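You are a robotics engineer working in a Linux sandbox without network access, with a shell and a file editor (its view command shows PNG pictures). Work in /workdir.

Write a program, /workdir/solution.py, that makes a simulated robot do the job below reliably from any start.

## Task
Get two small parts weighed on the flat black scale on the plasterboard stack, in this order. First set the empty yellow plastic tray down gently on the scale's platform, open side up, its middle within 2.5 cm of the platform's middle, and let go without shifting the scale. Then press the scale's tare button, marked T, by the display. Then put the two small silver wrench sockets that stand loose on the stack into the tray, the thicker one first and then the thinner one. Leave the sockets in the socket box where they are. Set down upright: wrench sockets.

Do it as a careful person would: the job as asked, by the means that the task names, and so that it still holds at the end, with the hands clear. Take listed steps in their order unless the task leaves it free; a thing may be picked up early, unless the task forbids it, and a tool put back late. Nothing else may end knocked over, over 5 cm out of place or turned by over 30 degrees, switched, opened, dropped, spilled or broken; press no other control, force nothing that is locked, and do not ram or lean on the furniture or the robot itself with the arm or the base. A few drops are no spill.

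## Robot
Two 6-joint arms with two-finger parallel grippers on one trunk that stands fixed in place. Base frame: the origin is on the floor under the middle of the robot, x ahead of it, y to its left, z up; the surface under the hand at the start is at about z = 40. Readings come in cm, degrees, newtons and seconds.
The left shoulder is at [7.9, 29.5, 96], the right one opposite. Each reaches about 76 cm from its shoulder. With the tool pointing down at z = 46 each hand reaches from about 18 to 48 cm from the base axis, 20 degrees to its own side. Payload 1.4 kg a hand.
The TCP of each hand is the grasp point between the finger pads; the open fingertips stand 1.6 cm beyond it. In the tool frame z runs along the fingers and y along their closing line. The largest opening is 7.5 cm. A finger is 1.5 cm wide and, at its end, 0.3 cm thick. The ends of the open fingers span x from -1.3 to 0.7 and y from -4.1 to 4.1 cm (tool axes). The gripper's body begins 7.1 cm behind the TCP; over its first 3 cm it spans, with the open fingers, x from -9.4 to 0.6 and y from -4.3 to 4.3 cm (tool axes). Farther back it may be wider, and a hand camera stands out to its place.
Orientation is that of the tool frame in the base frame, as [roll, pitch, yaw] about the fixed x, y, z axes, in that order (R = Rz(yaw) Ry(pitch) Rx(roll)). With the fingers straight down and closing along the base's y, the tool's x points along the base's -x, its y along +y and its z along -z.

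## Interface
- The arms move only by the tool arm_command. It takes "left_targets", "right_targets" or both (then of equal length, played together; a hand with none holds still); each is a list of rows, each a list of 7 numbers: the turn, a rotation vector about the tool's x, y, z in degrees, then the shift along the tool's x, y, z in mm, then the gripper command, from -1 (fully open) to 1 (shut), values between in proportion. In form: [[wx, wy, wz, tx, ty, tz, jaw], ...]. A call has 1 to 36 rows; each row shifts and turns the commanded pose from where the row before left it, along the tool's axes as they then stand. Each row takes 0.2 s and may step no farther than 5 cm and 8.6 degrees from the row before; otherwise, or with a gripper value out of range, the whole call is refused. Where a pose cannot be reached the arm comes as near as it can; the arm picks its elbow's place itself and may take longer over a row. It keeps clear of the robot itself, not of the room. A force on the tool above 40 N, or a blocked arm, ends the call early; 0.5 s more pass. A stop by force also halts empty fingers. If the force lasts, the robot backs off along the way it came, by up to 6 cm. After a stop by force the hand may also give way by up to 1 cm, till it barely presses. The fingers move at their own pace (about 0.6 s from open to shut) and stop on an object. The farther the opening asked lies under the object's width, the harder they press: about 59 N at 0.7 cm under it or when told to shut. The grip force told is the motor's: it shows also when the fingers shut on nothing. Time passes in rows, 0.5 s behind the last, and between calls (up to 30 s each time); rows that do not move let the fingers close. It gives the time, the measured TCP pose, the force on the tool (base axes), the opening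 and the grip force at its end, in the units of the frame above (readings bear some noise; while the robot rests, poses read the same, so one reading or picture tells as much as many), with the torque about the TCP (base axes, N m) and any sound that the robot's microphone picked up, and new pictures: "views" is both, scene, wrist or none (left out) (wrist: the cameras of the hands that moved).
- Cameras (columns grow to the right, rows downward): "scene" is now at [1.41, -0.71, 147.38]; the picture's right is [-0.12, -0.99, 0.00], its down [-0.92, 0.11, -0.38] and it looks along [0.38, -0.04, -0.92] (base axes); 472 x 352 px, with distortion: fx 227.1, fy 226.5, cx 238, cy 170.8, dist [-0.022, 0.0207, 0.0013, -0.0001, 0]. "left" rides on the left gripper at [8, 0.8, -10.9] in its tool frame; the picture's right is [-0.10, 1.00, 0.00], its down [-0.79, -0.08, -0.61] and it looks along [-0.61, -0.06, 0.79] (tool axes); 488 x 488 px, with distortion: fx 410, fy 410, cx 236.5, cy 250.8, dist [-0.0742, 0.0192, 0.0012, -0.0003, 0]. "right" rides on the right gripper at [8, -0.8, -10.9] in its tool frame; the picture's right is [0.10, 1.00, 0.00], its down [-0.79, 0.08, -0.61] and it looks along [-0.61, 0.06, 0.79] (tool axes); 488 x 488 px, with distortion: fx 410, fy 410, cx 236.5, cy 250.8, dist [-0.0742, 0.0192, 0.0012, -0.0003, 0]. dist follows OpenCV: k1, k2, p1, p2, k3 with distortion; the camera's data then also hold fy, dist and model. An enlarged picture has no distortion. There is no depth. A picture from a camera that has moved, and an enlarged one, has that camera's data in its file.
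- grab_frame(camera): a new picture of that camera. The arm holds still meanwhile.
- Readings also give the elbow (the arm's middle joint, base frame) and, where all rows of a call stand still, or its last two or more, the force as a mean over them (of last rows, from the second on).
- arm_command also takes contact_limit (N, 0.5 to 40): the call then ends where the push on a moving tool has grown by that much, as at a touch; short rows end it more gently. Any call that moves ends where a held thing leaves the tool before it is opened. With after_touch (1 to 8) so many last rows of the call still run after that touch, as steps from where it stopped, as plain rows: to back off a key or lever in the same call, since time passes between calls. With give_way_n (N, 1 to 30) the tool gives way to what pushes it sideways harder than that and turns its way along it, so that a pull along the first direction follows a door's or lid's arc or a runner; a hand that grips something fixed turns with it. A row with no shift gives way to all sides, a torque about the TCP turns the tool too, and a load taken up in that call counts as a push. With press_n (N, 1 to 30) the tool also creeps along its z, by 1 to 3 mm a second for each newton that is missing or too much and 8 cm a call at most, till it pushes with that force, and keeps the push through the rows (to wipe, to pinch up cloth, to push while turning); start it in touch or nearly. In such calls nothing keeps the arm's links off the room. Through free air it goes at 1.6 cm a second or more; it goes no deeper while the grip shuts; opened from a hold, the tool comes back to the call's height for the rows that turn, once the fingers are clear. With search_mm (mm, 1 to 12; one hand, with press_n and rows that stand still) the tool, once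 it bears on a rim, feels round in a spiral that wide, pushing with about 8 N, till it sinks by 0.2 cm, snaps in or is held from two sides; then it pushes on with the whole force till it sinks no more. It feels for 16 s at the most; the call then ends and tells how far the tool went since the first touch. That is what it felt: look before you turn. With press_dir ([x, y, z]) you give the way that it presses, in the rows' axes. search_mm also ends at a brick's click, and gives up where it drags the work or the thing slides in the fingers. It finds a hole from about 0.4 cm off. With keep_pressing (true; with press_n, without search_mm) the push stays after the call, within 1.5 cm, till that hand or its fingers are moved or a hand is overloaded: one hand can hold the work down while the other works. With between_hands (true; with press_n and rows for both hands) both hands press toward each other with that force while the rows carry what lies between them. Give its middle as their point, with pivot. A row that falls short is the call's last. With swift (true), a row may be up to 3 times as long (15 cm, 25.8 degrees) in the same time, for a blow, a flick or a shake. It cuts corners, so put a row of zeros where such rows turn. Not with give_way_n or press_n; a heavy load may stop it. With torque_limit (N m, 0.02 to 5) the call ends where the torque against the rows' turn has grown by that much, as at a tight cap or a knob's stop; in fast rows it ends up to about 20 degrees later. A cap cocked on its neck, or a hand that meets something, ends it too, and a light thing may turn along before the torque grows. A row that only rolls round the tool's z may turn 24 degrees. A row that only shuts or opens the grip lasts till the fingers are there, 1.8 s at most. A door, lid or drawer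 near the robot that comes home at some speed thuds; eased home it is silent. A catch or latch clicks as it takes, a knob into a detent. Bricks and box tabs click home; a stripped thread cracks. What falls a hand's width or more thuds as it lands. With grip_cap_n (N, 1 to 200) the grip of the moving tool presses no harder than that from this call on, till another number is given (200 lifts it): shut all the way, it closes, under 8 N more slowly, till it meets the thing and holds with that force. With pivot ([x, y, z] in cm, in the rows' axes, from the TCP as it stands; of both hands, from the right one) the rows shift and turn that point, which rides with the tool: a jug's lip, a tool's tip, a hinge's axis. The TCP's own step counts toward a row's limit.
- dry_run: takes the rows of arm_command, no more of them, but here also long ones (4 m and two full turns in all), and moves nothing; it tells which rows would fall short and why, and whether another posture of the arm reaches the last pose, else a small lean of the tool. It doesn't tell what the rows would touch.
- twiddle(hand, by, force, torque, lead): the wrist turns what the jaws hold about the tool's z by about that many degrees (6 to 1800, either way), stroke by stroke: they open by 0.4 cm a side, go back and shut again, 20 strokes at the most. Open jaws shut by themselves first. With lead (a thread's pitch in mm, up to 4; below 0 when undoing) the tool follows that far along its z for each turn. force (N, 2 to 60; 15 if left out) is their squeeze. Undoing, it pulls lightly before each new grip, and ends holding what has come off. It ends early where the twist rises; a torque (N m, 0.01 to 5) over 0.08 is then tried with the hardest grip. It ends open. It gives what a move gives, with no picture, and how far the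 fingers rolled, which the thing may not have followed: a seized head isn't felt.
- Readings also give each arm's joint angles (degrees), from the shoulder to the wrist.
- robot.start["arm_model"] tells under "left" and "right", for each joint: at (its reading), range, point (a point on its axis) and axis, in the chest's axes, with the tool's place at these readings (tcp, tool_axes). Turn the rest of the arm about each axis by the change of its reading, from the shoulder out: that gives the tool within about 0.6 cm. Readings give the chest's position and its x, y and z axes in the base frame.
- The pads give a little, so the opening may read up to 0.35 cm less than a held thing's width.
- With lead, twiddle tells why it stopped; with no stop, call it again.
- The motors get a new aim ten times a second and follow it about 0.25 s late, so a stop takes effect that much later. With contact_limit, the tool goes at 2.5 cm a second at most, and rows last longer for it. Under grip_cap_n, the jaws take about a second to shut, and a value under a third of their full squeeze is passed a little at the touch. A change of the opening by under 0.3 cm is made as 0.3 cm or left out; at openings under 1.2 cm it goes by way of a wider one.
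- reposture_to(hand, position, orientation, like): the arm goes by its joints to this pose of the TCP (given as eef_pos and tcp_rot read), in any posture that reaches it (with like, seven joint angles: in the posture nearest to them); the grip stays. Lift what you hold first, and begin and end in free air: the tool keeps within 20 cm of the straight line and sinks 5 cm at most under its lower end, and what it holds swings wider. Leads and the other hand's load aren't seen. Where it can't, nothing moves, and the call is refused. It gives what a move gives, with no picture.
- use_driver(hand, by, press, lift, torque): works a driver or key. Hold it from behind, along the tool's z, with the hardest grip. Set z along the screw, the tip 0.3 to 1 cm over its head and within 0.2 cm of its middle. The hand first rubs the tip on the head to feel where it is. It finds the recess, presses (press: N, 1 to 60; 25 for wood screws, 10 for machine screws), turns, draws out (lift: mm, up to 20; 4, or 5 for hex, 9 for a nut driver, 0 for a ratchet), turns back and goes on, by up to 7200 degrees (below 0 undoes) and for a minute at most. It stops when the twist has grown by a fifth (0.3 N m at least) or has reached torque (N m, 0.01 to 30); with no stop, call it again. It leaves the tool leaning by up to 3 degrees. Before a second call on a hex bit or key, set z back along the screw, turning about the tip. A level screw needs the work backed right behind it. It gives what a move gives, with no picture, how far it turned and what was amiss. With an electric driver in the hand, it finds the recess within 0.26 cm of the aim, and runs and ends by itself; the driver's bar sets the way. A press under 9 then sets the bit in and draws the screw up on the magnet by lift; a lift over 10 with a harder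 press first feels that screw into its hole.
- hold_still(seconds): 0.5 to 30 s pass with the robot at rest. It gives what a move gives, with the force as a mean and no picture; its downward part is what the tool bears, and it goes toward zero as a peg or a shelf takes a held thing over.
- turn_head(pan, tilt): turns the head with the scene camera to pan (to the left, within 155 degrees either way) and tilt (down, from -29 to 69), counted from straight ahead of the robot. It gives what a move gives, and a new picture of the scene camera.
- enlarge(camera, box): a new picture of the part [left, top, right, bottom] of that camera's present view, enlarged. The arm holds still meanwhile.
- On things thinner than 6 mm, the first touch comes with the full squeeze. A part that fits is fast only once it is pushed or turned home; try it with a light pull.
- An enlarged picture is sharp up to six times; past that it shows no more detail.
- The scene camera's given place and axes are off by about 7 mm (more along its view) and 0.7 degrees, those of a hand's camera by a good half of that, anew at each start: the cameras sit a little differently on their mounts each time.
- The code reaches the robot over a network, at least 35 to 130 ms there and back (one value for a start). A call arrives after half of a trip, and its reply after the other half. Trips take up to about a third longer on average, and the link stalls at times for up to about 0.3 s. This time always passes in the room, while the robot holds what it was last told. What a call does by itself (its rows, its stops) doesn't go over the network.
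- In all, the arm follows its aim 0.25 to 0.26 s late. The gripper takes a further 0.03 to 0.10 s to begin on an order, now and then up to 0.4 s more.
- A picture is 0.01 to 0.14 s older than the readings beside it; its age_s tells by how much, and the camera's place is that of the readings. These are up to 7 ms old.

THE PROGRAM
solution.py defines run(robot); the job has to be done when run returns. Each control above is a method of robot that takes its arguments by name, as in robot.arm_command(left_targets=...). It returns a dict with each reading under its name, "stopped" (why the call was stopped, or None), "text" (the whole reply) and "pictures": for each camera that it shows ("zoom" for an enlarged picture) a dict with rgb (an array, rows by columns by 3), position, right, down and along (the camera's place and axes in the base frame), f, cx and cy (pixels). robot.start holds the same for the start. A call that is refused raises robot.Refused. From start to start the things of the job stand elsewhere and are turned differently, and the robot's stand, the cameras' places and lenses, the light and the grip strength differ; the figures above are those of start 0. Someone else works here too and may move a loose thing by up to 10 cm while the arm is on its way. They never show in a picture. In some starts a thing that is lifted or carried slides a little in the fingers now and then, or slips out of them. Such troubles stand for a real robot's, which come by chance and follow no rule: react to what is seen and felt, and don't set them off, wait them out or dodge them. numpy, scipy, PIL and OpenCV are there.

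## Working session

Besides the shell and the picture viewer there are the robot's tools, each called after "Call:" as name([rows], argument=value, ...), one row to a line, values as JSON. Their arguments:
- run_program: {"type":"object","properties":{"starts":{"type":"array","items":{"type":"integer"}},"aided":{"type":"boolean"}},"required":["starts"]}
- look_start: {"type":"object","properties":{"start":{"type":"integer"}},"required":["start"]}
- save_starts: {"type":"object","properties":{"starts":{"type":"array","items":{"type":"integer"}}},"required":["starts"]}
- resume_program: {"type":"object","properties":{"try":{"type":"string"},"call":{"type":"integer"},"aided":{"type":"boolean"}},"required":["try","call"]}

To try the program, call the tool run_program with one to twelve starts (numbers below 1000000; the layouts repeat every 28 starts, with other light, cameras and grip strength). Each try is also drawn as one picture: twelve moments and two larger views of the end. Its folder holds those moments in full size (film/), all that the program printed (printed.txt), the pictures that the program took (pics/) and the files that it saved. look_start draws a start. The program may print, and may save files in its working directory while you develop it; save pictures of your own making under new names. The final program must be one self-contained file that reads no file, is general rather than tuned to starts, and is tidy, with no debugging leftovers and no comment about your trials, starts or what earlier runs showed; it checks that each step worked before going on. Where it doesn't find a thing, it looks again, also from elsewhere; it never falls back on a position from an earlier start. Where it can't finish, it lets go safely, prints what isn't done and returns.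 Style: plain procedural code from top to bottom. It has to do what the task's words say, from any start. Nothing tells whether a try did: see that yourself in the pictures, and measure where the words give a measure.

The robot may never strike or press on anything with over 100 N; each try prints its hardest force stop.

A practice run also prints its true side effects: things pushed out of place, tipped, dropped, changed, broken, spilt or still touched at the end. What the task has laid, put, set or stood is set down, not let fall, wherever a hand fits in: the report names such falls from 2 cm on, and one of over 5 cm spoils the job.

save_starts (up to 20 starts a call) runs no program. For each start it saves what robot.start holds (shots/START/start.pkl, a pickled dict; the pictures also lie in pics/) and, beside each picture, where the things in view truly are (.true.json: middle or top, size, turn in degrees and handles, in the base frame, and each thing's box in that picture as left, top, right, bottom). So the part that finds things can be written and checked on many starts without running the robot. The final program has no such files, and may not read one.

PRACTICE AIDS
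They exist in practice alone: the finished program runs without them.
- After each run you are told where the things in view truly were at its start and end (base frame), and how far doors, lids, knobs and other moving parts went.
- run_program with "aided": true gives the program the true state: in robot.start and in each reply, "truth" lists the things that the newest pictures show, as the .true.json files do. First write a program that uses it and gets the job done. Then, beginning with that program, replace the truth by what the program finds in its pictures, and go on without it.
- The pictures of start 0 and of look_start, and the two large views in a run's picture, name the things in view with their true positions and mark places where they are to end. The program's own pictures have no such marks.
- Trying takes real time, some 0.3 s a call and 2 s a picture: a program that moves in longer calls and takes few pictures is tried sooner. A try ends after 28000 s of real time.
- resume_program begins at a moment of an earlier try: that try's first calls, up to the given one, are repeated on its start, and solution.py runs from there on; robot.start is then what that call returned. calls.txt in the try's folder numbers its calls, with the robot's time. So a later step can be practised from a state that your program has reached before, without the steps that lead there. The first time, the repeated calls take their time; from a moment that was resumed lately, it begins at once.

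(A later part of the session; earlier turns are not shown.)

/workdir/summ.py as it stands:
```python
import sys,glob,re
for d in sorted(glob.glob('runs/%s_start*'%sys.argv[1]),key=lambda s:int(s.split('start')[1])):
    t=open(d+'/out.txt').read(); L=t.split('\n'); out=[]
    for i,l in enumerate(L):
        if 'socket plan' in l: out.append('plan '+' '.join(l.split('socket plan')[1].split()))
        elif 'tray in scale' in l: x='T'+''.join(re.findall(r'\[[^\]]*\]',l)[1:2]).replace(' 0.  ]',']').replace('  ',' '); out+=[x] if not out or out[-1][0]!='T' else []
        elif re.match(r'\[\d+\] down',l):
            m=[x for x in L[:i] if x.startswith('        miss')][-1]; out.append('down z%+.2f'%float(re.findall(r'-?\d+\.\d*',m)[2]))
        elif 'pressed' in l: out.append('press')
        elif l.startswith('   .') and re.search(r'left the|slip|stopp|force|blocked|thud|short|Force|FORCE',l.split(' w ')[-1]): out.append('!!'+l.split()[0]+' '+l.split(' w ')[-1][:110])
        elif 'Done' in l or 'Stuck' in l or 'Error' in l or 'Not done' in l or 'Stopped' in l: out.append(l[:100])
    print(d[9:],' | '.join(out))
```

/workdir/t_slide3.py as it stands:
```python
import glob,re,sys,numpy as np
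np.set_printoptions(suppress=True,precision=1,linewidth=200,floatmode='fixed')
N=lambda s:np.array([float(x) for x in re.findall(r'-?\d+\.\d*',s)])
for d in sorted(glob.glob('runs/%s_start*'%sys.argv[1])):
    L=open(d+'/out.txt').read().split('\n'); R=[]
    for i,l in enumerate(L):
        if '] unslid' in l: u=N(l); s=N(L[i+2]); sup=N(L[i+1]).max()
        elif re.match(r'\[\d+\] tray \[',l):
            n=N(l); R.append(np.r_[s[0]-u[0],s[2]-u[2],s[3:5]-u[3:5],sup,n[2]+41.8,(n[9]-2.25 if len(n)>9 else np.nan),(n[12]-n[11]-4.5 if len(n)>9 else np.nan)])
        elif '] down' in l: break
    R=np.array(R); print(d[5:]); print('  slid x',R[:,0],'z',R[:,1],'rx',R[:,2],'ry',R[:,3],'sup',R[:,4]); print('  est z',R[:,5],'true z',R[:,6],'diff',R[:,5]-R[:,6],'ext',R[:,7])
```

Call:
run_program(starts=[0,1,3,4,5,6], aided=true)

```text
start 0: the program ran to its end; ended at 157 s after 117 calls; force stops 0; side effects: wrench socket was dropped, not set down; wrench socket was let fall 6 cm into its place; picture: runs/035_start0/film.png
truly, at the start (base frame, cm): tees tray middle [51.5, -28.3, 42.2], turned -178.0 degrees; mixing scale pan top [49.0, 3.2, 41.8], turned -178.0 degrees; mixing scale tare button middle [43.3, 13.4, 41.9], slid to -0.0 (shut 0.0, open 0.2); wrench socket middle [44.6, 21.2, 41.3], turned -104.0 degrees; tees tray top [51.5, -28.3, 40.3], turned -178.0 degrees; wrench socket middle [33.1, 24.5, 41.3], turned 109.0 degrees; mixing scale middle [49.0, 5.0, 40.9], turned -178.0 degrees; grey wire offcut middle [52.9, 37.7, 40.7]; twin and earth drum middle [44.2, 49.0, 45.5], turned -150.0 degrees
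truly, at the end (base frame, cm): tees tray middle [49.0, 1.7, 44.0], turned -179.0 degrees; mixing scale pan top [49.1, 3.2, 41.8], turned -178.0 degrees; mixing scale tare button middle [43.3, 13.4, 41.9], slid to -0.0 (shut 0.0, open 0.2); wrench socket middle [45.4, 7.3, 43.5], turned -102.0 degrees; tees tray top [49.0, 1.7, 42.1], turned -179.0 degrees; wrench socket middle [45.7, 2.9, 43.5], turned 108.0 degrees; twin and earth drum middle [44.2, 49.0, 45.5], turned -150.0 degrees; battery pack middle [53.4, -57.9, 43.8], turned -176.0 degrees; grey wire offcut middle [52.9, 37.7, 40.7]
truly, parts that move: mixing scale tare button slides from 0 (shut) to 2 (open) mm: -0 at the start, -0 to 2 on the way, -0 at the end; angle grinder switch slides from 0 (shut) to 12 (open) mm: 0 at the start, 0 to 0 on the way, 0 at the end; bare grinder spindle turns from 0 (shut) to 360 (open) degrees: -0 at the start, -0 to -0 on the way, -0 at the end; black tool case lid turns from 0 (shut) to 105 (open) degrees: -0 at the start, -0 to -0 on the way, -0 at the end

start 1: the program ran to its end; ended at 208 s after 153 calls; force stops 0; side effects: none; picture: runs/035_start1/film.png
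truly, at the start (base frame, cm): tees tray middle [51.7, -17.8, 42.2], turned -178.0 degrees; mixing scale pan top [49.0, 8.2, 41.8], turned -178.0 degrees; mixing scale tare button middle [43.3, 18.4, 41.9], slid to -0.0 (shut 0.0, open 0.2); wrench socket middle [43.8, 24.4, 41.3], turned 157.0 degrees; tees tray top [51.7, -17.8, 40.3], turned -178.0 degrees; wrench socket middle [34.3, 23.5, 41.3], turned -162.0 degrees; mixing scale middle [49.0, 10.0, 40.9], turned -178.0 degrees; grey wire offcut middle [52.9, 42.7, 40.7]; twin and earth drum middle [44.2, 54.0, 45.5], turned -150.0 degrees
truly, at the end (base frame, cm): tees tray middle [49.2, 7.1, 44.0], turned -179.0 degrees; mixing scale pan top [49.0, 8.2, 41.8], turned -178.0 degrees; mixing scale tare button middle [43.3, 18.4, 41.9], slid to -0.0 (shut 0.0, open 0.2); wrench socket middle [44.7, 12.7, 43.5], turned 157.0 degrees; tees tray top [49.2, 7.1, 42.1], turned -179.0 degrees; wrench socket middle [45.2, 8.1, 43.5], turned -164.0 degrees; twin and earth drum middle [44.2, 54.0, 45.5], turned -150.0 degrees; battery pack middle [53.4, -52.9, 43.8], turned -176.0 degrees; grey wire offcut middle [52.9, 42.7, 40.7]
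truly, parts that move: mixing scale tare button slides from 0 (shut) to 2 (open) mm: -0 at the start, -0 to 2 on the way, -0 at the end; bare grinder spindle turns from 0 (shut) to 360 (open) degrees: -0 at the start, -0 to -0 on the way, -0 at the end; black tool case lid turns from 0 (shut) to 105 (open) degrees: -0 at the start, -0 to -0 on the way, -0 at the end

start 3: the program ran to its end; ended at 180 s after 138 calls; force stops 0; side effects: wrench socket was dropped, not set down; wrench socket was let fall 6 cm into its place; picture: runs/035_start3/film.png
truly, at the start (base frame, cm): tees tray middle [46.9, -25.3, 42.2], turned -178.0 degrees; mixing scale pan top [44.1, 3.2, 41.8], turned -178.0 degrees; mixing scale tare button middle [38.3, 13.4, 41.9], slid to -0.0 (shut 0.0, open 0.2); wrench socket middle [42.0, 19.0, 41.3], turned 180.0 degrees; tees tray top [46.9, -25.3, 40.3], turned -178.0 degrees; wrench socket middle [30.5, 28.7, 41.3], turned 170.0 degrees; grey wire offcut middle [47.9, 37.7, 40.7]; twin and earth drum middle [39.2, 49.0, 45.5], turned -150.0 degrees; mixing scale middle [44.0, 5.0, 40.9], turned -178.0 degrees
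truly, at the end (base frame, cm): tees tray middle [43.7, 1.9, 44.0], turned -179.0 degrees; mixing scale pan top [44.1, 3.2, 41.8], turned -178.0 degrees; mixing scale tare button middle [38.3, 13.4, 41.9], slid to -0.0 (shut 0.0, open 0.2); wrench socket middle [40.6, 7.4, 43.5], turned 179.0 degrees; tees tray top [43.7, 1.9, 42.1], turned -179.0 degrees; wrench socket middle [39.8, 2.4, 43.5], turned 166.0 degrees; twin and earth drum middle [39.2, 49.0, 45.5], turned -150.0 degrees; battery pack middle [48.4, -57.9, 43.8], turned -176.0 degrees; grey wire offcut middle [47.9, 37.7, 40.7]
truly, parts that move: mixing scale tare button slides from 0 (shut) to 2 (open) mm: -0 at the start, -0 to 2 on the way, -0 at the end; bare grinder spindle turns from 0 (shut) to 360 (open) degrees: -0 at the start, -0 to -0 on the way, -0 at the end; black tool case lid turns from 0 (shut) to 105 (open) degrees: -0 at the start, -0 to -0 on the way, -0 at the end; black tool case handle turns from 0 (shut) to 90 (open) degrees: -0 at the start, -0 to -0 on the way, -0 at the end

start 4: the program ran to its end; ended at 193 s after 147 calls; force stops 0; side effects: none; picture: runs/035_start4/film.png
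truly, at the start (base frame, cm): tees tray middle [49.9, -19.2, 42.2], turned -178.0 degrees; mixing scale pan top [44.1, 3.2, 41.8], turned -178.0 degrees; mixing scale tare button middle [38.3, 13.4, 41.9], slid to -0.0 (shut 0.0, open 0.2); wrench socket middle [44.2, 21.4, 41.3], turned 57.0 degrees; tees tray top [49.9, -19.2, 40.3], turned -178.0 degrees; wrench socket middle [28.9, 21.5, 41.3], turned 101.0 degrees; mixing scale middle [44.0, 5.0, 40.9], turned -178.0 degrees; grey wire offcut middle [47.9, 37.7, 40.7]; twin and earth drum middle [39.2, 49.0, 45.5], turned -150.0 degrees
truly, at the end (base frame, cm): tees tray middle [43.5, 1.9, 44.0], turned -178.0 degrees; mixing scale pan top [44.1, 3.2, 41.8], turned -178.0 degrees; mixing scale tare button middle [38.3, 13.4, 41.9], slid to -0.0 (shut 0.0, open 0.2); wrench socket middle [38.9, 7.1, 43.5], turned 57.0 degrees; tees tray top [43.5, 1.9, 42.1], turned -178.0 degrees; wrench socket middle [43.0, 7.9, 43.5], turned 102.0 degrees; twin and earth drum middle [39.2, 49.0, 45.5], turned -150.0 degrees; battery pack middle [48.4, -57.9, 43.8], turned -176.0 degrees; grey wire offcut middle [47.9, 37.7, 40.7]; angle grinder middle [64.3, -56.3, 46.0], turned -176.0 degrees
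truly, parts that move: mixing scale tare button slides from 0 (shut) to 2 (open) mm: -0 at the start, -0 to 2 on the way, -0 at the end; bare grinder spindle turns from 0 (shut) to 360 (open) degrees: -0 at the start, -0 to -0 on the way, -0 at the end; black tool case lid turns from 0 (shut) to 105 (open) degrees: -0 at the start, -0 to -0 on the way, -0 at the end; black tool case handle turns from 0 (shut) to 90 (open) degrees: -0 at the start, -0 to -0 on the way, -0 at the end

start 5: the program ran to its end; ended at 170 s after 121 calls; force stops 0; side effects: wrench socket was dropped, not set down; wrench socket was let fall 6 cm into its place; picture: runs/035_start5/film.png
truly, at the start (base frame, cm): tees tray middle [55.3, -32.9, 42.2], turned -178.0 degrees; mixing scale pan top [49.0, -1.8, 41.8], turned -178.0 degrees; mixing scale tare button middle [43.3, 8.4, 41.9], slid to -0.0 (shut 0.0, open 0.2); wrench socket middle [47.0, 14.0, 41.3], turned 180.0 degrees; tees tray top [55.3, -32.9, 40.3], turned -178.0 degrees; wrench socket middle [35.5, 23.3, 41.3], turned -15.0 degrees; mixing scale middle [49.0, 0.0, 40.9], turned -178.0 degrees; battery pack middle [53.4, -62.9, 43.8], turned -176.0 degrees; grey wire offcut middle [52.9, 32.7, 40.7]; twin and earth drum middle [44.2, 44.0, 45.5], turned -150.0 degrees; angle grinder middle [69.3, -61.3, 46.0], turned -176.0 degrees
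truly, at the end (base frame, cm): tees tray middle [49.0, -3.2, 44.0], turned -178.0 degrees; mixing scale pan top [49.0, -1.8, 41.8], turned -178.0 degrees; mixing scale tare button middle [43.3, 8.4, 41.9], slid to -0.0 (shut 0.0, open 0.2); wrench socket middle [46.7, 2.4, 43.5], turned -180.0 degrees; tees tray top [49.0, -3.2, 42.1], turned -178.0 degrees; wrench socket middle [46.5, -2.2, 43.5], turned -30.0 degrees; twin and earth drum middle [44.2, 44.0, 45.5], turned -150.0 degrees; grey wire offcut middle [52.9, 32.7, 40.7]; battery pack middle [53.4, -62.9, 43.8], turned -176.0 degrees
truly, parts that move: mixing scale tare button slides from 0 (shut) to 2 (open) mm: -0 at the start, -0 to 2 on the way, -0 at the end; bare grinder spindle turns from 0 (shut) to 360 (open) degrees: -0 at the start, -0 to -0 on the way, -0 at the end; angle grinder switch slides from 0 (shut) to 12 (open) mm: 0 at the start, 0 to 0 on the way, 0 at the end; black tool case lid turns from 0 (shut) to 105 (open) degrees: -0 at the start, -0 to -0 on the way, -0 at the end; black tool case handle turns from 0 (shut) to 90 (open) degrees: -0 at the start, -0 to -0 on the way, -0 at the end

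start 6: the program ran to its end; ended at 167 s after 117 calls; force stops 0; side effects: wrench socket was dropped, not set down; wrench socket was let fall 5 cm into its place; picture: runs/035_start6/film.png
truly, at the start (base frame, cm): tees tray middle [57.3, -25.1, 42.2], turned -178.0 degrees; mixing scale pan top [49.1, 3.2, 41.8], turned -178.0 degrees; mixing scale tare button middle [43.3, 13.4, 41.9], slid to -0.0 (shut 0.0, open 0.2); wrench socket middle [47.0, 19.0, 41.3], turned 180.0 degrees; tees tray top [57.3, -25.1, 40.3], turned -178.0 degrees; wrench socket middle [36.4, 17.5, 41.3], turned 16.0 degrees; mixing scale middle [49.0, 5.0, 40.9], turned -178.0 degrees; battery pack middle [53.4, -57.9, 43.8], turned -176.0 degrees; grey wire offcut middle [52.9, 37.7, 40.7]; twin and earth drum middle [44.2, 49.0, 45.5], turned -150.0 degrees; angle grinder middle [69.3, -56.3, 46.0], turned -176.0 degrees
truly, at the end (base frame, cm): tees tray middle [49.2, 2.0, 44.0], turned -179.0 degrees; mixing scale pan top [49.1, 3.2, 41.8], turned -178.0 degrees; mixing scale tare button middle [43.3, 13.4, 41.9], slid to -0.0 (shut 0.0, open 0.2); wrench socket middle [46.0, 7.7, 43.5], turned -178.0 degrees; tees tray top [49.2, 2.0, 42.1], turned -179.0 degrees; wrench socket middle [45.2, 2.8, 43.5], turned 16.0 degrees; twin and earth drum middle [44.2, 49.0, 45.5], turned -150.0 degrees; battery pack middle [53.4, -57.9, 43.8], turned -176.0 degrees; grey wire offcut middle [52.9, 37.7, 40.7]
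truly, parts that move: mixing scale tare button slides from 0 (shut) to 2 (open) mm: -0 at the start, -0 to 2 on the way, -0 at the end; bare grinder spindle turns from 0 (shut) to 360 (open) degrees: -0 at the start, -0 to -0 on the way, -0 at the end; black tool case lid turns from 0 (shut) to 105 (open) degrees: -0 at the start, -0 to -0 on the way, -0 at the end; black tool case handle turns from 0 (shut) to 90 (open) degrees: -0 at the start, -0 to -0 on the way, -0 at the end
```

```bash
cd /workdir && ./build.sh src/a_base.py src/b_find.py src/c_tray.py src/d_sockets.py
```

```text
(no output)
```

Call:
run_program(starts=[200,201,202,203,204,205,206,207,209,214,220,222])

```text
start 200: the program ran to its end; ended at 155 s after 111 calls; force stops 0; side effects: none; picture: runs/036_start200/film.png
truly, at the start (base frame, cm): tees tray middle [49.9, -19.2, 42.2], turned -178.0 degrees; mixing scale pan top [44.1, 3.2, 41.8], turned -178.0 degrees; mixing scale tare button middle [38.3, 13.4, 41.9], slid to -0.0 (shut 0.0, open 0.2); wrench socket middle [44.2, 21.4, 41.3], turned 57.0 degrees; tees tray top [49.9, -19.2, 40.3], turned -178.0 degrees; wrench socket middle [28.9, 21.5, 41.3], turned 101.0 degrees; grey wire offcut middle [47.9, 37.7, 40.7]; twin and earth drum middle [39.2, 49.0, 45.5], turned -150.0 degrees; mixing scale middle [44.0, 5.0, 40.9], turned -178.0 degrees
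truly, at the end (base frame, cm): tees tray middle [43.8, 2.0, 44.0], turned -178.0 degrees; mixing scale pan top [44.1, 3.2, 41.8], turned -178.0 degrees; mixing scale tare button middle [38.3, 13.4, 41.9], slid to -0.0 (shut 0.0, open 0.2); wrench socket middle [39.0, 7.3, 43.5], turned 58.0 degrees; tees tray top [43.8, 2.0, 42.1], turned -178.0 degrees; wrench socket middle [42.9, 7.9, 43.5], turned 102.0 degrees; twin and earth drum middle [39.2, 49.0, 45.5], turned -150.0 degrees; grey wire offcut middle [47.9, 37.7, 40.7]; battery pack middle [48.4, -57.9, 43.8], turned -176.0 degrees
truly, parts that move: mixing scale tare button slides from 0 (shut) to 2 (open) mm: -0 at the start, -0 to 2 on the way, -0 at the end; bare grinder spindle turns from 0 (shut) to 360 (open) degrees: -0 at the start, -0 to -0 on the way, -0 at the end; black tool case lid turns from 0 (shut) to 105 (open) degrees: -0 at the start, -0 to -0 on the way, -0 at the end; black tool case handle turns from 0 (shut) to 90 (open) degrees: -0 at the start, -0 to -0 on the way, -0 at the end

start 201: the program ran to its end; ended at 163 s after 109 calls; force stops 0; side effects: none; picture: runs/036_start201/film.png
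truly, at the start (base frame, cm): tees tray middle [55.3, -32.9, 42.2], turned -178.0 degrees; mixing scale pan top [49.0, -1.8, 41.8], turned -178.0 degrees; mixing scale tare button middle [43.3, 8.4, 41.9], slid to -0.0 (shut 0.0, open 0.2); wrench socket middle [47.0, 14.0, 41.3], turned 180.0 degrees; tees tray top [55.3, -32.9, 40.3], turned -178.0 degrees; wrench socket middle [35.5, 23.3, 41.3], turned -15.0 degrees; mixing scale middle [49.0, 0.0, 40.9], turned -178.0 degrees; grey wire offcut middle [52.9, 32.7, 40.7]; twin and earth drum middle [44.2, 44.0, 45.5], turned -150.0 degrees
truly, at the end (base frame, cm): tees tray middle [49.1, -2.9, 44.0], turned -179.0 degrees; mixing scale pan top [49.0, -1.8, 41.8], turned -178.0 degrees; mixing scale tare button middle [43.3, 8.4, 41.9], slid to -0.0 (shut 0.0, open 0.2); wrench socket middle [45.6, 2.8, 43.5], turned 165.0 degrees; tees tray top [49.1, -2.9, 42.1], turned -179.0 degrees; wrench socket middle [49.6, 2.7, 43.5], turned -45.0 degrees; twin and earth drum middle [44.2, 44.0, 45.5], turned -150.0 degrees; battery pack middle [53.4, -62.9, 43.8], turned -176.0 degrees; grey wire offcut middle [52.9, 32.7, 40.7]
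truly, parts that move: mixing scale tare button slides from 0 (shut) to 2 (open) mm: -0 at the start, -0 to 2 on the way, -0 at the end; bare grinder spindle turns from 0 (shut) to 360 (open) degrees: -0 at the start, -0 to -0 on the way, -0 at the end; angle grinder switch slides from 0 (shut) to 12 (open) mm: 0 at the start, 0 to 0 on the way, 0 at the end; black tool case lid turns from 0 (shut) to 105 (open) degrees: -0 at the start, -0 to -0 on the way, -0 at the end; black tool case handle turns from 0 (shut) to 90 (open) degrees: -0 at the start, -0 to -0 on the way, -0 at the end

start 202: the program ran to its end; ended at 160 s after 109 calls; force stops 0; side effects: none; picture: runs/036_start202/film.png
truly, at the start (base frame, cm): tees tray middle [57.3, -25.1, 42.2], turned -178.0 degrees; mixing scale pan top [49.0, 3.2, 41.8], turned -178.0 degrees; mixing scale tare button middle [43.3, 13.4, 41.9], slid to -0.0 (shut 0.0, open 0.2); wrench socket middle [47.0, 19.0, 41.3], turned -180.0 degrees; tees tray top [57.3, -25.1, 40.3], turned -178.0 degrees; wrench socket middle [36.4, 17.5, 41.3], turned 17.0 degrees; mixing scale middle [49.0, 5.0, 40.9], turned -178.0 degrees; battery pack middle [53.4, -57.9, 43.8], turned -176.0 degrees; grey wire offcut middle [52.9, 37.7, 40.7]; twin and earth drum middle [44.2, 49.0, 45.5], turned -150.0 degrees; angle grinder middle [69.3, -56.3, 46.0], turned -176.0 degrees; angle grinder switch middle [71.8, -56.6, 46.8], slid to 0.0 (shut 0.0, open 1.2)
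truly, at the end (base frame, cm): tees tray middle [49.1, 2.0, 44.0], turned -179.0 degrees; mixing scale pan top [49.0, 3.2, 41.8], turned -178.0 degrees; mixing scale tare button middle [43.3, 13.4, 41.9], slid to -0.0 (shut 0.0, open 0.2); wrench socket middle [44.8, 7.4, 43.5], turned 180.0 degrees; tees tray top [49.1, 2.0, 42.1], turned -179.0 degrees; wrench socket middle [49.5, 7.4, 43.5], turned 1.0 degrees; twin and earth drum middle [44.2, 49.0, 45.5], turned -150.0 degrees; battery pack middle [53.4, -57.9, 43.8], turned -176.0 degrees; grey wire offcut middle [52.9, 37.7, 40.7]
truly, parts that move: mixing scale tare button slides from 0 (shut) to 2 (open) mm: -0 at the start, -0 to 2 on the way, -0 at the end; angle grinder switch slides from 0 (shut) to 12 (open) mm: 0 at the start, 0 to 0 on the way, 0 at the end; bare grinder spindle turns from 0 (shut) to 360 (open) degrees: -0 at the start, -0 to -0 on the way, -0 at the end; black tool case lid turns from 0 (shut) to 105 (open) degrees: -0 at the start, -0 to -0 on the way, -0 at the end; black tool case handle turns from 0 (shut) to 90 (open) degrees: -0 at the start, -0 to -0 on the way, -0 at the end

start 203: the program ran to its end; ended at 162 s after 113 calls; force stops 0; side effects: none; picture: runs/036_start203/film.png
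truly, at the start (base frame, cm): tees tray middle [54.5, -23.9, 42.2], turned -178.0 degrees; mixing scale pan top [49.0, 3.2, 41.8], turned -178.0 degrees; mixing scale tare button middle [43.3, 13.4, 41.9], slid to -0.0 (shut 0.0, open 0.2); wrench socket middle [47.3, 21.0, 41.3], turned -40.0 degrees; tees tray top [54.5, -23.9, 40.3], turned -178.0 degrees; wrench socket middle [34.9, 18.7, 41.3], turned 2.0 degrees; mixing scale middle [49.0, 5.0, 40.9], turned -178.0 degrees; battery pack middle [53.4, -57.9, 43.8], turned -176.0 degrees; grey wire offcut middle [52.9, 37.7, 40.7]; twin and earth drum middle [44.2, 49.0, 45.5], turned -150.0 degrees; angle grinder middle [69.3, -56.3, 46.0], turned -176.0 degrees
truly, at the end (base frame, cm): tees tray middle [48.8, 1.9, 44.0], turned -178.0 degrees; mixing scale pan top [49.0, 3.2, 41.8], turned -178.0 degrees; mixing scale tare button middle [43.3, 13.4, 41.9], slid to -0.0 (shut 0.0, open 0.2); wrench socket middle [44.3, 7.5, 43.5], turned -41.0 degrees; tees tray top [48.8, 1.9, 42.1], turned -178.0 degrees; wrench socket middle [48.8, 7.3, 43.5], turned -13.0 degrees; twin and earth drum middle [44.2, 49.0, 45.5], turned -150.0 degrees; battery pack middle [53.4, -57.9, 43.8], turned -176.0 degrees; grey wire offcut middle [52.9, 37.7, 40.7]
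truly, parts that move: mixing scale tare button slides from 0 (shut) to 2 (open) mm: -0 at the start, -0 to 2 on the way, -0 at the end; bare grinder spindle turns from 0 (shut) to 360 (open) degrees: -0 at the start, -0 to -0 on the way, -0 at the end; black tool case lid turns from 0 (shut) to 105 (open) degrees: -0 at the start, -0 to -0 on the way, -0 at the end; black tool case handle turns from 0 (shut) to 90 (open) degrees: -0 at the start, -0 to -0 on the way, -0 at the end

start 204: the program ran to its end; ended at 158 s after 119 calls; force stops 0; side effects: none; picture: runs/036_start204/film.png
truly, at the start (base frame, cm): tees tray middle [55.4, -17.9, 42.2], turned -178.0 degrees; mixing scale pan top [49.1, 8.2, 41.8], turned -178.0 degrees; mixing scale tare button middle [43.3, 18.4, 41.9], slid to -0.0 (shut 0.0, open 0.2); wrench socket middle [47.0, 24.0, 41.3], turned 180.0 degrees; tees tray top [55.4, -17.9, 40.3], turned -178.0 degrees; battery pack middle [53.4, -52.9, 43.8], turned -176.0 degrees; mixing scale middle [49.0, 10.0, 40.9], turned -178.0 degrees; grey wire offcut middle [52.9, 42.7, 40.7]; twin and earth drum middle [44.2, 54.0, 45.5], turned -150.0 degrees; angle grinder middle [69.3, -51.3, 46.0], turned -176.0 degrees; angle grinder switch middle [71.7, -51.6, 46.8], slid to 0.0 (shut 0.0, open 1.2)
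truly, at the end (base frame, cm): tees tray middle [48.4, 6.8, 44.0], turned -179.0 degrees; mixing scale pan top [49.1, 8.2, 41.8], turned -178.0 degrees; mixing scale tare button middle [43.3, 18.4, 41.9], slid to -0.0 (shut 0.0, open 0.2); wrench socket middle [43.9, 12.2, 43.5], turned -180.0 degrees; tees tray top [48.4, 6.8, 42.1], turned -179.0 degrees; wrench socket middle [44.5, 7.6, 43.5], turned -91.0 degrees; twin and earth drum middle [44.2, 54.0, 45.5], turned -150.0 degrees; battery pack middle [53.4, -52.9, 43.8], turned -176.0 degrees; grey wire offcut middle [52.9, 42.7, 40.7]
truly, parts that move: mixing scale tare button slides from 0 (shut) to 2 (open) mm: -0 at the start, -0 to 2 on the way, -0 at the end; angle grinder switch slides from 0 (shut) to 12 (open) mm: 0 at the start, 0 to 0 on the way, 0 at the end; bare grinder spindle turns from 0 (shut) to 360 (open) degrees: -0 at the start, -0 to -0 on the way, -0 at the end; black tool case lid turns from 0 (shut) to 105 (open) degrees: -0 at the start, -0 to -0 on the way, -0 at the end

start 205: the program ran to its end; ended at 162 s after 115 calls; force stops 0; side effects: none; picture: runs/036_start205/film.png
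truly, at the start (base frame, cm): tees tray middle [51.8, -27.3, 42.2], turned -178.0 degrees; mixing scale pan top [49.0, 3.2, 41.8], turned -178.0 degrees; mixing scale tare button middle [43.3, 13.4, 41.9], slid to -0.0 (shut 0.0, open 0.2); wrench socket middle [45.9, 20.1, 41.3], turned -135.0 degrees; tees tray top [51.8, -27.3, 40.3], turned -178.0 degrees; wrench socket middle [38.2, 20.6, 41.3], turned -66.0 degrees; battery pack middle [53.4, -57.9, 43.8], turned -176.0 degrees; mixing scale middle [49.0, 5.0, 40.9], turned -178.0 degrees; grey wire offcut middle [52.9, 37.7, 40.7]; angle grinder middle [69.3, -56.3, 46.0], turned -176.0 degrees; twin and earth drum middle [44.2, 49.0, 45.5], turned -150.0 degrees
truly, at the end (base frame, cm): tees tray middle [49.2, 1.9, 44.0], turned -179.0 degrees; mixing scale pan top [49.0, 3.2, 41.8], turned -178.0 degrees; mixing scale tare button middle [43.3, 13.4, 41.9], slid to -0.0 (shut 0.0, open 0.2); wrench socket middle [44.5, 7.5, 43.5], turned -135.0 degrees; tees tray top [49.2, 1.9, 42.1], turned -179.0 degrees; wrench socket middle [45.9, 2.6, 43.5], turned -68.0 degrees; twin and earth drum middle [44.2, 49.0, 45.5], turned -150.0 degrees; battery pack middle [53.4, -57.9, 43.8], turned -176.0 degrees; grey wire offcut middle [52.9, 37.7, 40.7]
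truly, parts that move: mixing scale tare button slides from 0 (shut) to 2 (open) mm: -0 at the start, -0 to 2 on the way, -0 at the end; bare grinder spindle turns from 0 (shut) to 360 (open) degrees: -0 at the start, -0 to -0 on the way, -0 at the end; black tool case lid turns from 0 (shut) to 105 (open) degrees: -0 at the start, -0 to -0 on the way, -0 at the end; black tool case handle turns from 0 (shut) to 90 (open) degrees: -0 at the start, -0 to -0 on the way, -0 at the end

start 206: the program ran to its end; ended at 208 s after 128 calls; force stops 0; side effects: none; picture: runs/036_start206/film.png
truly, at the start (base frame, cm): tees tray middle [58.7, -26.8, 42.2], turned -178.0 degrees; mixing scale pan top [54.0, 3.2, 41.8], turned -178.0 degrees; mixing scale tare button middle [48.3, 13.4, 41.9], slid to -0.0 (shut 0.0, open 0.2); wrench socket middle [52.0, 19.0, 41.3], turned -180.0 degrees; tees tray top [58.7, -26.8, 40.3], turned -178.0 degrees; wrench socket middle [37.8, 20.0, 41.3], turned 58.0 degrees; mixing scale middle [54.0, 5.0, 40.9], turned -178.0 degrees; battery pack middle [58.4, -57.9, 43.8], turned -176.0 degrees; grey wire offcut middle [57.9, 37.7, 40.7]; twin and earth drum middle [49.2, 49.0, 45.5], turned -150.0 degrees
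truly, at the end (base frame, cm): tees tray middle [53.9, 1.8, 44.0], turned -179.0 degrees; mixing scale pan top [54.0, 3.2, 41.8], turned -178.0 degrees; mixing scale tare button middle [48.3, 13.4, 41.9], slid to -0.0 (shut 0.0, open 0.2); wrench socket middle [50.4, 7.4, 43.5], turned -177.0 degrees; tees tray top [53.9, 1.8, 42.1], turned -179.0 degrees; wrench socket middle [52.9, 4.3, 43.5], turned 29.0 degrees; twin and earth drum middle [49.2, 49.0, 45.5], turned -150.0 degrees; grey wire offcut middle [57.9, 37.7, 40.7]; battery pack middle [58.4, -57.9, 43.8], turned -176.0 degrees
truly, parts that move: mixing scale tare button slides from 0 (shut) to 2 (open) mm: -0 at the start, -0 to 2 on the way, -0 at the end; bare grinder spindle turns from 0 (shut) to 360 (open) degrees: -0 at the start, -0 to -0 on the way, -0 at the end; angle grinder switch slides from 0 (shut) to 12 (open) mm: 0 at the start, 0 to 0 on the way, 0 at the end; black tool case lid turns from 0 (shut) to 105 (open) degrees: -0 at the start, -0 to -0 on the way, -0 at the end; black tool case handle turns from 0 (shut) to 90 (open) degrees: -0 at the start, -0 to -0 on the way, -0 at the end

start 207: the program ran to its end; ended at 178 s after 118 calls; force stops 0; side effects: none; picture: runs/036_start207/film.png
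truly, at the start (base frame, cm): tees tray middle [56.3, -20.9, 42.2], turned -178.0 degrees; mixing scale pan top [49.1, 3.2, 41.8], turned -178.0 degrees; mixing scale tare button middle [43.3, 13.4, 41.9], slid to -0.0 (shut 0.0, open 0.2); wrench socket middle [47.0, 19.0, 41.3], turned 180.0 degrees; tees tray top [56.3, -20.9, 40.3], turned -178.0 degrees; wrench socket middle [36.1, 24.9, 41.3], turned 160.0 degrees; battery pack middle [53.4, -57.9, 43.8], turned -176.0 degrees; mixing scale middle [49.0, 5.0, 40.9], turned -178.0 degrees; grey wire offcut middle [52.9, 37.7, 40.7]; twin and earth drum middle [44.2, 49.0, 45.5], turned -150.0 degrees; angle grinder middle [69.3, -56.3, 46.0], turned -176.0 degrees; angle grinder switch middle [71.7, -56.6, 46.8], slid to 0.0 (shut 0.0, open 1.2)
truly, at the end (base frame, cm): tees tray middle [49.6, 2.0, 44.0], turned -179.0 degrees; mixing scale pan top [49.1, 3.2, 41.8], turned -178.0 degrees; mixing scale tare button middle [43.3, 13.4, 41.9], slid to -0.0 (shut 0.0, open 0.2); wrench socket middle [45.2, 7.5, 43.5], turned 180.0 degrees; tees tray top [49.6, 2.0, 42.1], turned -179.0 degrees; wrench socket middle [49.4, 7.6, 43.5], turned 146.0 degrees; twin and earth drum middle [44.2, 49.0, 45.5], turned -150.0 degrees; battery pack middle [53.4, -57.9, 43.8], turned -176.0 degrees; grey wire offcut middle [52.9, 37.7, 40.7]
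truly, parts that move: mixing scale tare button slides from 0 (shut) to 2 (open) mm: -0 at the start, -0 to 2 on the way, -0 at the end; angle grinder switch slides from 0 (shut) to 12 (open) mm: 0 at the start, 0 to 0 on the way, 0 at the end; bare grinder spindle turns from 0 (shut) to 360 (open) degrees: -0 at the start, -0 to -0 on the way, -0 at the end; black tool case lid turns from 0 (shut) to 105 (open) degrees: -0 at the start, -0 to -0 on the way, -0 at the end; black tool case handle turns from 0 (shut) to 90 (open) degrees: -0 at the start, -0 to -0 on the way, -0 at the end

start 209: the program ran to its end; ended at 161 s after 111 calls; force stops 0; side effects: none; picture: runs/036_start209/film.png
truly, at the start (base frame, cm): tees tray middle [53.2, -30.0, 42.2], turned -178.0 degrees; mixing scale pan top [49.0, 3.2, 41.8], turned -178.0 degrees; mixing scale tare button middle [43.3, 13.4, 41.9], slid to -0.0 (shut 0.0, open 0.2); wrench socket middle [47.0, 19.0, 41.3], turned -180.0 degrees; tees tray top [53.2, -30.0, 40.3], turned -178.0 degrees; wrench socket middle [33.4, 31.2, 41.3], turned -128.0 degrees; mixing scale middle [49.0, 5.0, 40.9], turned -178.0 degrees; battery pack middle [53.4, -57.9, 43.8], turned -176.0 degrees; grey wire offcut middle [52.9, 37.7, 40.7]; twin and earth drum middle [44.2, 49.0, 45.5], turned -150.0 degrees; angle grinder middle [69.3, -56.3, 46.0], turned -176.0 degrees
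truly, at the end (base frame, cm): tees tray middle [49.6, 2.3, 44.0], turned -178.0 degrees; mixing scale pan top [49.0, 3.2, 41.8], turned -178.0 degrees; mixing scale tare button middle [43.3, 13.4, 41.9], slid to -0.0 (shut 0.0, open 0.2); wrench socket middle [44.8, 7.8, 43.5], turned 180.0 degrees; tees tray top [49.6, 2.3, 42.1], turned -178.0 degrees; wrench socket middle [48.8, 8.2, 43.5], turned -130.0 degrees; twin and earth drum middle [44.2, 49.0, 45.5], turned -150.0 degrees; battery pack middle [53.4, -57.9, 43.8], turned -176.0 degrees; grey wire offcut middle [52.9, 37.7, 40.7]
truly, parts that move: mixing scale tare button slides from 0 (shut) to 2 (open) mm: -0 at the start, -0 to 1.9 on the way, -0 at the end; angle grinder switch slides from 0 (shut) to 12 (open) mm: 0 at the start, 0 to 0 on the way, 0 at the end; bare grinder spindle turns from 0 (shut) to 360 (open) degrees: -0 at the start, -0 to -0 on the way, -0 at the end; black tool case lid turns from 0 (shut) to 105 (open) degrees: -0 at the start, -0 to -0 on the way, -0 at the end; black tool case handle turns from 0 (shut) to 90 (open) degrees: -0 at the start, -0 to -0 on the way, -0 at the end

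start 214: the program ran to its end; ended at 209 s after 123 calls; force stops 0; side effects: none; picture: runs/036_start214/film.png
truly, at the start (base frame, cm): tees tray middle [54.1, -19.8, 42.2], turned -178.0 degrees; mixing scale pan top [54.1, 3.2, 41.8], turned -178.0 degrees; mixing scale tare button middle [48.3, 13.4, 41.9], slid to -0.0 (shut 0.0, open 0.2); wrench socket middle [47.8, 19.3, 41.3], turned -21.0 degrees; tees tray top [54.1, -19.8, 40.3], turned -178.0 degrees; wrench socket middle [39.4, 21.5, 41.3], turned -110.0 degrees; mixing scale middle [54.0, 5.0, 40.9], turned -178.0 degrees; grey wire offcut middle [57.9, 37.7, 40.7]
truly, at the end (base frame, cm): tees tray middle [53.7, 1.7, 44.0], turned -178.0 degrees; mixing scale pan top [54.1, 3.2, 41.8], turned -178.0 degrees; mixing scale tare button middle [48.3, 13.4, 41.9], slid to -0.0 (shut 0.0, open 0.2); wrench socket middle [49.6, 7.6, 43.5], turned -19.0 degrees; tees tray top [53.7, 1.7, 42.1], turned -178.0 degrees; wrench socket middle [52.1, 4.2, 43.5], turned -136.0 degrees; twin and earth drum middle [49.2, 49.0, 45.5], turned -150.0 degrees; battery pack middle [58.4, -57.9, 43.8], turned -176.0 degrees; grey wire offcut middle [57.9, 37.7, 40.7]
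truly, parts that move: mixing scale tare button slides from 0 (shut) to 2 (open) mm: -0 at the start, -0 to 2 on the way, -0 at the end; bare grinder spindle turns from 0 (shut) to 360 (open) degrees: -0 at the start, -0 to -0 on the way, -0 at the end; black tool case lid turns from 0 (shut) to 105 (open) degrees: -0 at the start, -0 to -0 on the way, -0 at the end; black tool case handle turns from 0 (shut) to 90 (open) degrees: -0 at the start, -0 to -0 on the way, -0 at the end

start 220: the program ran to its end; ended at 194 s after 109 calls; force stops 0; side effects: none; picture: runs/036_start220/film.png
truly, at the start (base frame, cm): tees tray middle [48.7, -23.6, 42.2], turned -178.0 degrees; mixing scale pan top [54.1, 3.2, 41.8], turned -178.0 degrees; mixing scale tare button middle [48.3, 13.4, 41.9], slid to -0.0 (shut 0.0, open 0.2); wrench socket middle [53.0, 21.5, 41.3], turned 99.0 degrees; tees tray top [48.7, -23.6, 40.3], turned -178.0 degrees; wrench socket middle [40.1, 28.7, 41.3], turned 47.0 degrees; grey wire offcut middle [57.9, 37.7, 40.7]; mixing scale middle [54.0, 5.0, 40.9], turned -178.0 degrees; twin and earth drum middle [49.2, 49.0, 45.5], turned -150.0 degrees
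truly, at the end (base frame, cm): tees tray middle [53.7, 2.0, 44.0], turned -178.0 degrees; mixing scale pan top [54.1, 3.2, 41.8], turned -178.0 degrees; mixing scale tare button middle [48.3, 13.4, 41.9], slid to -0.0 (shut 0.0, open 0.2); wrench socket middle [50.1, 7.4, 43.5], turned 97.0 degrees; tees tray top [53.7, 2.0, 42.1], turned -178.0 degrees; wrench socket middle [50.6, 2.6, 43.5], turned 46.0 degrees; twin and earth drum middle [49.2, 49.0, 45.5], turned -150.0 degrees; battery pack middle [58.4, -57.9, 43.8], turned -176.0 degrees; grey wire offcut middle [57.9, 37.7, 40.7]
truly, parts that move: mixing scale tare button slides from 0 (shut) to 2 (open) mm: -0 at the start, -0 to 2 on the way, -0 at the end; angle grinder switch slides from 0 (shut) to 12 (open) mm: 0 at the start, 0 to 0 on the way, 0 at the end; bare grinder spindle turns from 0 (shut) to 360 (open) degrees: -0 at the start, -0 to -0 on the way, -0 at the end; black tool case lid turns from 0 (shut) to 105 (open) degrees: -0 at the start, -0 to -0 on the way, -0 at the end

start 222: the program ran to its end; ended at 185 s after 129 calls; force stops 0; side effects: none; picture: runs/036_start222/film.png
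truly, at the start (base frame, cm): tees tray middle [47.3, -30.5, 42.2], turned -178.0 degrees; mixing scale pan top [49.1, 3.2, 41.8], turned -178.0 degrees; mixing scale tare button middle [43.3, 13.4, 41.9], slid to -0.0 (shut 0.0, open 0.2); wrench socket middle [54.2, 21.4, 41.3], turned -159.0 degrees; tees tray top [47.3, -30.5, 40.3], turned -178.0 degrees; wrench socket middle [36.1, 27.0, 41.3], turned 46.0 degrees; mixing scale middle [49.0, 5.0, 40.9], turned -178.0 degrees; grey wire offcut middle [52.9, 37.7, 40.7]; twin and earth drum middle [44.2, 49.0, 45.5], turned -150.0 degrees
truly, at the end (base frame, cm): tees tray middle [48.9, 1.9, 44.0], turned -179.0 degrees; mixing scale pan top [49.1, 3.2, 41.8], turned -178.0 degrees; mixing scale tare button middle [43.3, 13.4, 41.9], slid to -0.0 (shut 0.0, open 0.2); wrench socket middle [44.7, 7.2, 43.5], turned -142.0 degrees; tees tray top [48.9, 1.9, 42.1], turned -179.0 degrees; wrench socket middle [44.8, 2.5, 43.5], turned 31.0 degrees; twin and earth drum middle [44.2, 49.0, 45.5], turned -150.0 degrees; battery pack middle [53.4, -57.9, 43.8], turned -176.0 degrees; grey wire offcut middle [52.9, 37.7, 40.7]
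truly, parts that move: mixing scale tare button slides from 0 (shut) to 2 (open) mm: -0 at the start, -0 to 2 on the way, -0 at the end; bare grinder spindle turns from 0 (shut) to 360 (open) degrees: -0 at the start, -0 to -0 on the way, -0 at the end; angle grinder switch slides from 0 (shut) to 12 (open) mm: 0 at the start, 0 to 0 on the way, 0 at the end; black tool case lid turns from 0 (shut) to 105 (open) degrees: -0 at the start, -0 to -0 on the way, -0 at the end; black tool case handle turns from 0 (shut) to 90 (open) degrees: -0 at the start, -0 to -0 on the way, -0 at the end
```

```bash
cd /workdir; python summ.py 036 | sed 's/Done: the tray.*/Done/' | cut -c1-420; python t_miss.py 36 | grep start | cut -c1-170; python t_slide3.py 036 | grep -v "est z" | cut -c1-110
```

```text
start200 T[ 5.16 -22.7  -1.8 ] | down z+0.26 | T[-0.18 -1.15 ] | press | T[-0.18 -1.16 ] | plan 3.2 0.4 left 18 0 [-4. 5.5 0.4] 0 | down z-0.04 | T[-0.39 -1.1 ] | plan 3.2 0.4 left 18 0 [-0.5 6. 0.4] 0 | !!.91 3.54 0.1  ["left hand out of reach, approached as far as the arm can: row 9 (row 9: the arm would meet the rob | down z-0.04 | T[-0.4 -1.1 0. ] | [111] Done
start201 T[ 5.27 -30.87 -1.8 ] | down z+0.26 | T[-0.17 -1.22 ] | press | T[-0.17 -1.22 ] | plan 3.2 0.4 left 30 0 [-3. 5.5 0.4] -15 | down z+0.01 | T[-0.16 -1.22 ] | plan 2.5 0.15 left 41 0 [1. 5.5 0.4] -30 | down z-0.01 | T[-0.12 -0.99 ] | [109] Done
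start202 T[ 7.37 -28.34 -1.8 ] | down z+0.32 | T[-0.17 -1.14 ] | press | T[-0.18 -1.15 ] | plan 3.2 0.4 left 18 0 [-4. 5.5 0.4] 0 | down z-0.00 | T[-0.17 -1.14 ] | plan 3.2 0.4 left 30 0 [0. 5.5 0.4] -15 | down z+0.26 | T[-0.16 -1.15 ] | [109] Done
start203 T[ 4.57 -27.16 -1.8 ] | down z+0.14 | T[-0.35 -1.14 ] | press | T[-0.34 -1.15 ] | plan 3.2 0.4 left 18 0 [-4. 5.5 0.4] 0 | down z+0.10 | T[-0.32 -1.15 ] | plan 3.2 0.4 left 30 0 [-0. 5.5 0.4] -15 | down z+0.10 | T[-0.32 -1.15 ] | [113] Done
start204 T[ 5.61 -26.37 -1.8 ] | down z+0.19 | T[-0.51 -1.26 ] | press | T[-0.51 -1.26 ] | plan 3.2 0.4 left 18 0 [-4. 5.5 0.4] 0 | down z+0.02 | T[-0.49 -1.27 ] | plan 3.2 0.4 left 18 0 [-4. 1. 0.4] 0 | down z+0.08 | T[-0.67 -1.24 ] | [119] Done
start205 T[ 1.93 -30.66 -1.8 ] | down z+0.26 | T[ 0.01 -1.2 ] | press | T[ 0.01 -1.2 ] | plan 3.2 0.4 left 18 0 [-4. 5.5 0.4] 0 | down z-0.05 | T[ 0.03 -1.2 ] | plan 3.2 0.4 left 30 0 [-3.5 1. 0.4] 0 | down z+0.07 | T[ 0.07 -1.23 ] | [115] Done
start206 T[ 3.72 -30.  -1.8 ] | down z+0.20 | T[-0.36 -1.34 ] | press | T[-0.39 -1.34 ] | plan 2.5 0.15 left 36 -30 [-4. 6. 0.4] 0 | T[-0.36 -1.33 ] | plan 3.2 0.4 left 30 0 [-3.5 5.5 0.4] 0 | down z+0.16 | T[-0.35 -1.34 ] | plan 0.8 0.4 left 41 0 [-0.5 2.5 0.4] -30 | down z+0.02 | T[-0.34 -1.34 ] | [128] Done
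start207 T[ 6.34 -24.32 -1.8 ] | down z+0.38 | T[ 0.26 -1.2 ] | press | T[ 0.24 -1.2 ] | plan 3.2 0.4 left 24 0 [-4. 5.5 0.4] 0 | down z+0.13 | T[ 0.29 -1.21 ] | plan 3.2 0.4 left 30 0 [0. 5.5 0.4] -15 | down z+0.09 | T[ 0.29 -1.21 ] | [118] Done
start209 T[ 3.06 -32.94 -1.8 ] | down z+0.57 | T[ 0.38 -0.93 ] | press | T[ 0.39 -0.93 ] | plan 3.2 0.4 left 18 0 [-4. 5.5 0.4] 0 | down z-0.05 | T[ 0.4 -0.93 ] | plan 3.2 0.4 left 30 0 [-0.5 6. 0.4] 0 | down z-0.06 | T[ 0.4 -0.93 ] | [111] Done
start214 T[ -0.75 -23.16 -1.8 ] | down z+0.20 | T[-0.24 -1.44 ] | press | T[-0.22 -1.45 ] | plan 1.9 0.15 left 36 0 [-4. 6. 0.4] 0 | down z+0.19 | T[-0.54 -1.41 ] | plan 0.8 0.4 left 41 0 [-1. 3. 0.4] -30 | down z-0.01 | T[-0.55 -1.41 ] | [123] Done
start220 T[ -6.11 -26.58 -1.8 ] | down z+0.33 | T[-0.31 -1.06 ] | press | T[-0.29 -1.07 ] | plan 1.9 0.4 left 36 0 [-3.5 5.5 0.4] 0 | down z+0.03 | T[-0.41 -1.04 ] | plan 0.0 0.4 left 36 0 [-3.5 1. 0.4] 0 | down z+0.36 | T[-0.4 -1.06 ] | [109] Done
start222 T[ -2.93 -33.32 -1.8 ] | down z+0.24 | T[-0.41 -1.29 ] | press | T[-0.41 -1.3 ] | plan 1.9 0.4 left 36 -15 [-3.5 5.5 0.4] 0 | down z-0.02 | T[-0.4 -1.31 ] | plan 3.2 0.4 left 18 0 [-3.5 0.5 0.4] -15 | down z-0.17 | T[-0.41 -1.31 ] | [129] Done
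036_start200 91 l [29.1, 76.0, 0.0, 141.9, -59.6, 101.1, 34.9] miss [2.3 0.2 0.6] F [1.9 0.3 2.4] [30.1, 16.6, 102.39] ['f: [30.0, 0.0]']
036_start201 58 l [25.6, 98.5, 0.0, 71.8, -8.0, 84.4, 21.5] miss [-1.2  0.6 -1.5] F [ 3.1 -1.6 -5.7] [31.41, 17.9, 92.1] ['140.0, -100.0]']
036_start220 58 l [18.6, 100.2, 0.0, 79.6, -32.3, 89.4, 22.2] miss [-1.2  0.4 -1.4] F [ 2.7 -1.  -5.3] [32.5, 21.13, 91.31] ['[140.0, -90.0]']
036_start200
  slid x [0.0 0.0 0.0 0.0 0.7 0.0] z [ 0.1  0.1  0.1  0.2 -0.0  0.2] rx [0.3 0.3 0.3 0.4 0.4 0.1] ry [ 0.0  0.
036_start201
  slid x [-0.1 -0.1 -0.2 -0.5 -0.5 -0.4] z [0.1 0.1 0.1 0.2 0.2 0.2] rx [ 0.2  0.2  0.0 -0.2 -0.3 -0.2] ry [-0
036_start202
  slid x [ 0.0  0.0 -0.1  0.2  0.2  0.2] z [ 0.2  0.2  0.2 -0.2 -0.2 -0.2] rx [0.9 0.8 0.3 0.5 0.1 0.1] ry [-0
036_start203
  slid x [-0.1 -0.1 -0.1 -0.4 -0.4 -0.3] z [-0.0 -0.0 -0.0  0.0  0.0  0.0] rx [-0.1 -0.1 -0.3 -0.3 -0.4 -0.4] 
036_start204
  slid x [-0.0 -0.0 -0.0 -0.0 -0.1 -0.1] z [0.1 0.1 0.1 0.1 0.1 0.1] rx [0.4 0.5 0.3 0.2 0.3 0.3] ry [-0.4 -0.
036_start205
  slid x [0.0 0.0 0.0 0.0 0.0 0.0] z [0.1 0.1 0.1 0.1 0.1 0.1] rx [0.1 0.2 0.2 0.2 0.2 0.1] ry [0.0 0.0 0.0 0.
036_start206
  slid x [-0.1 -0.1 -0.2 -0.4 -0.4 -0.3] z [ 0.0 -0.0  0.1  0.1  0.1  0.1] rx [ 0.6  0.7 -0.2  0.0 -0.1 -0.3] 
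036_start207
  slid x [ 0.0  0.0  0.0  0.0 -0.0 -0.0] z [0.1 0.1 0.1 0.1 0.1 0.1] rx [0.4 0.4 0.5 0.4 0.3 0.3] ry [-0.3 -0.
036_start209
  slid x [ 0.0  0.1 -0.0 -0.3 -0.2 -0.2] z [0.1 0.1 0.2 0.2 0.2 0.2] rx [ 0.8  0.6  0.3 -0.1  0.1  0.1] ry [-0
036_start214
  slid x [-0.3 -0.2 -0.2 -0.5 -0.5 -0.5] z [0.2 0.2 0.2 0.2 0.2 0.3] rx [ 0.1  0.1  0.2 -0.1 -0.1 -0.1] ry [-0
036_start220
  slid x [-0.1 -0.1 -0.1 -0.3 -0.3 -0.3] z [0.1 0.1 0.1 0.1 0.1 0.1] rx [-0.1 -0.2 -0.2 -0.2 -0.3 -0.3] ry [-0
036_start222
  slid x [ 0.1  0.1  0.0  0.1 -0.0 -0.0] z [-0.1 -0.1  0.1  0.0  0.1  0.1] rx [ 0.0  0.0  0.1  0.0 -0.1 -0.1] 
```

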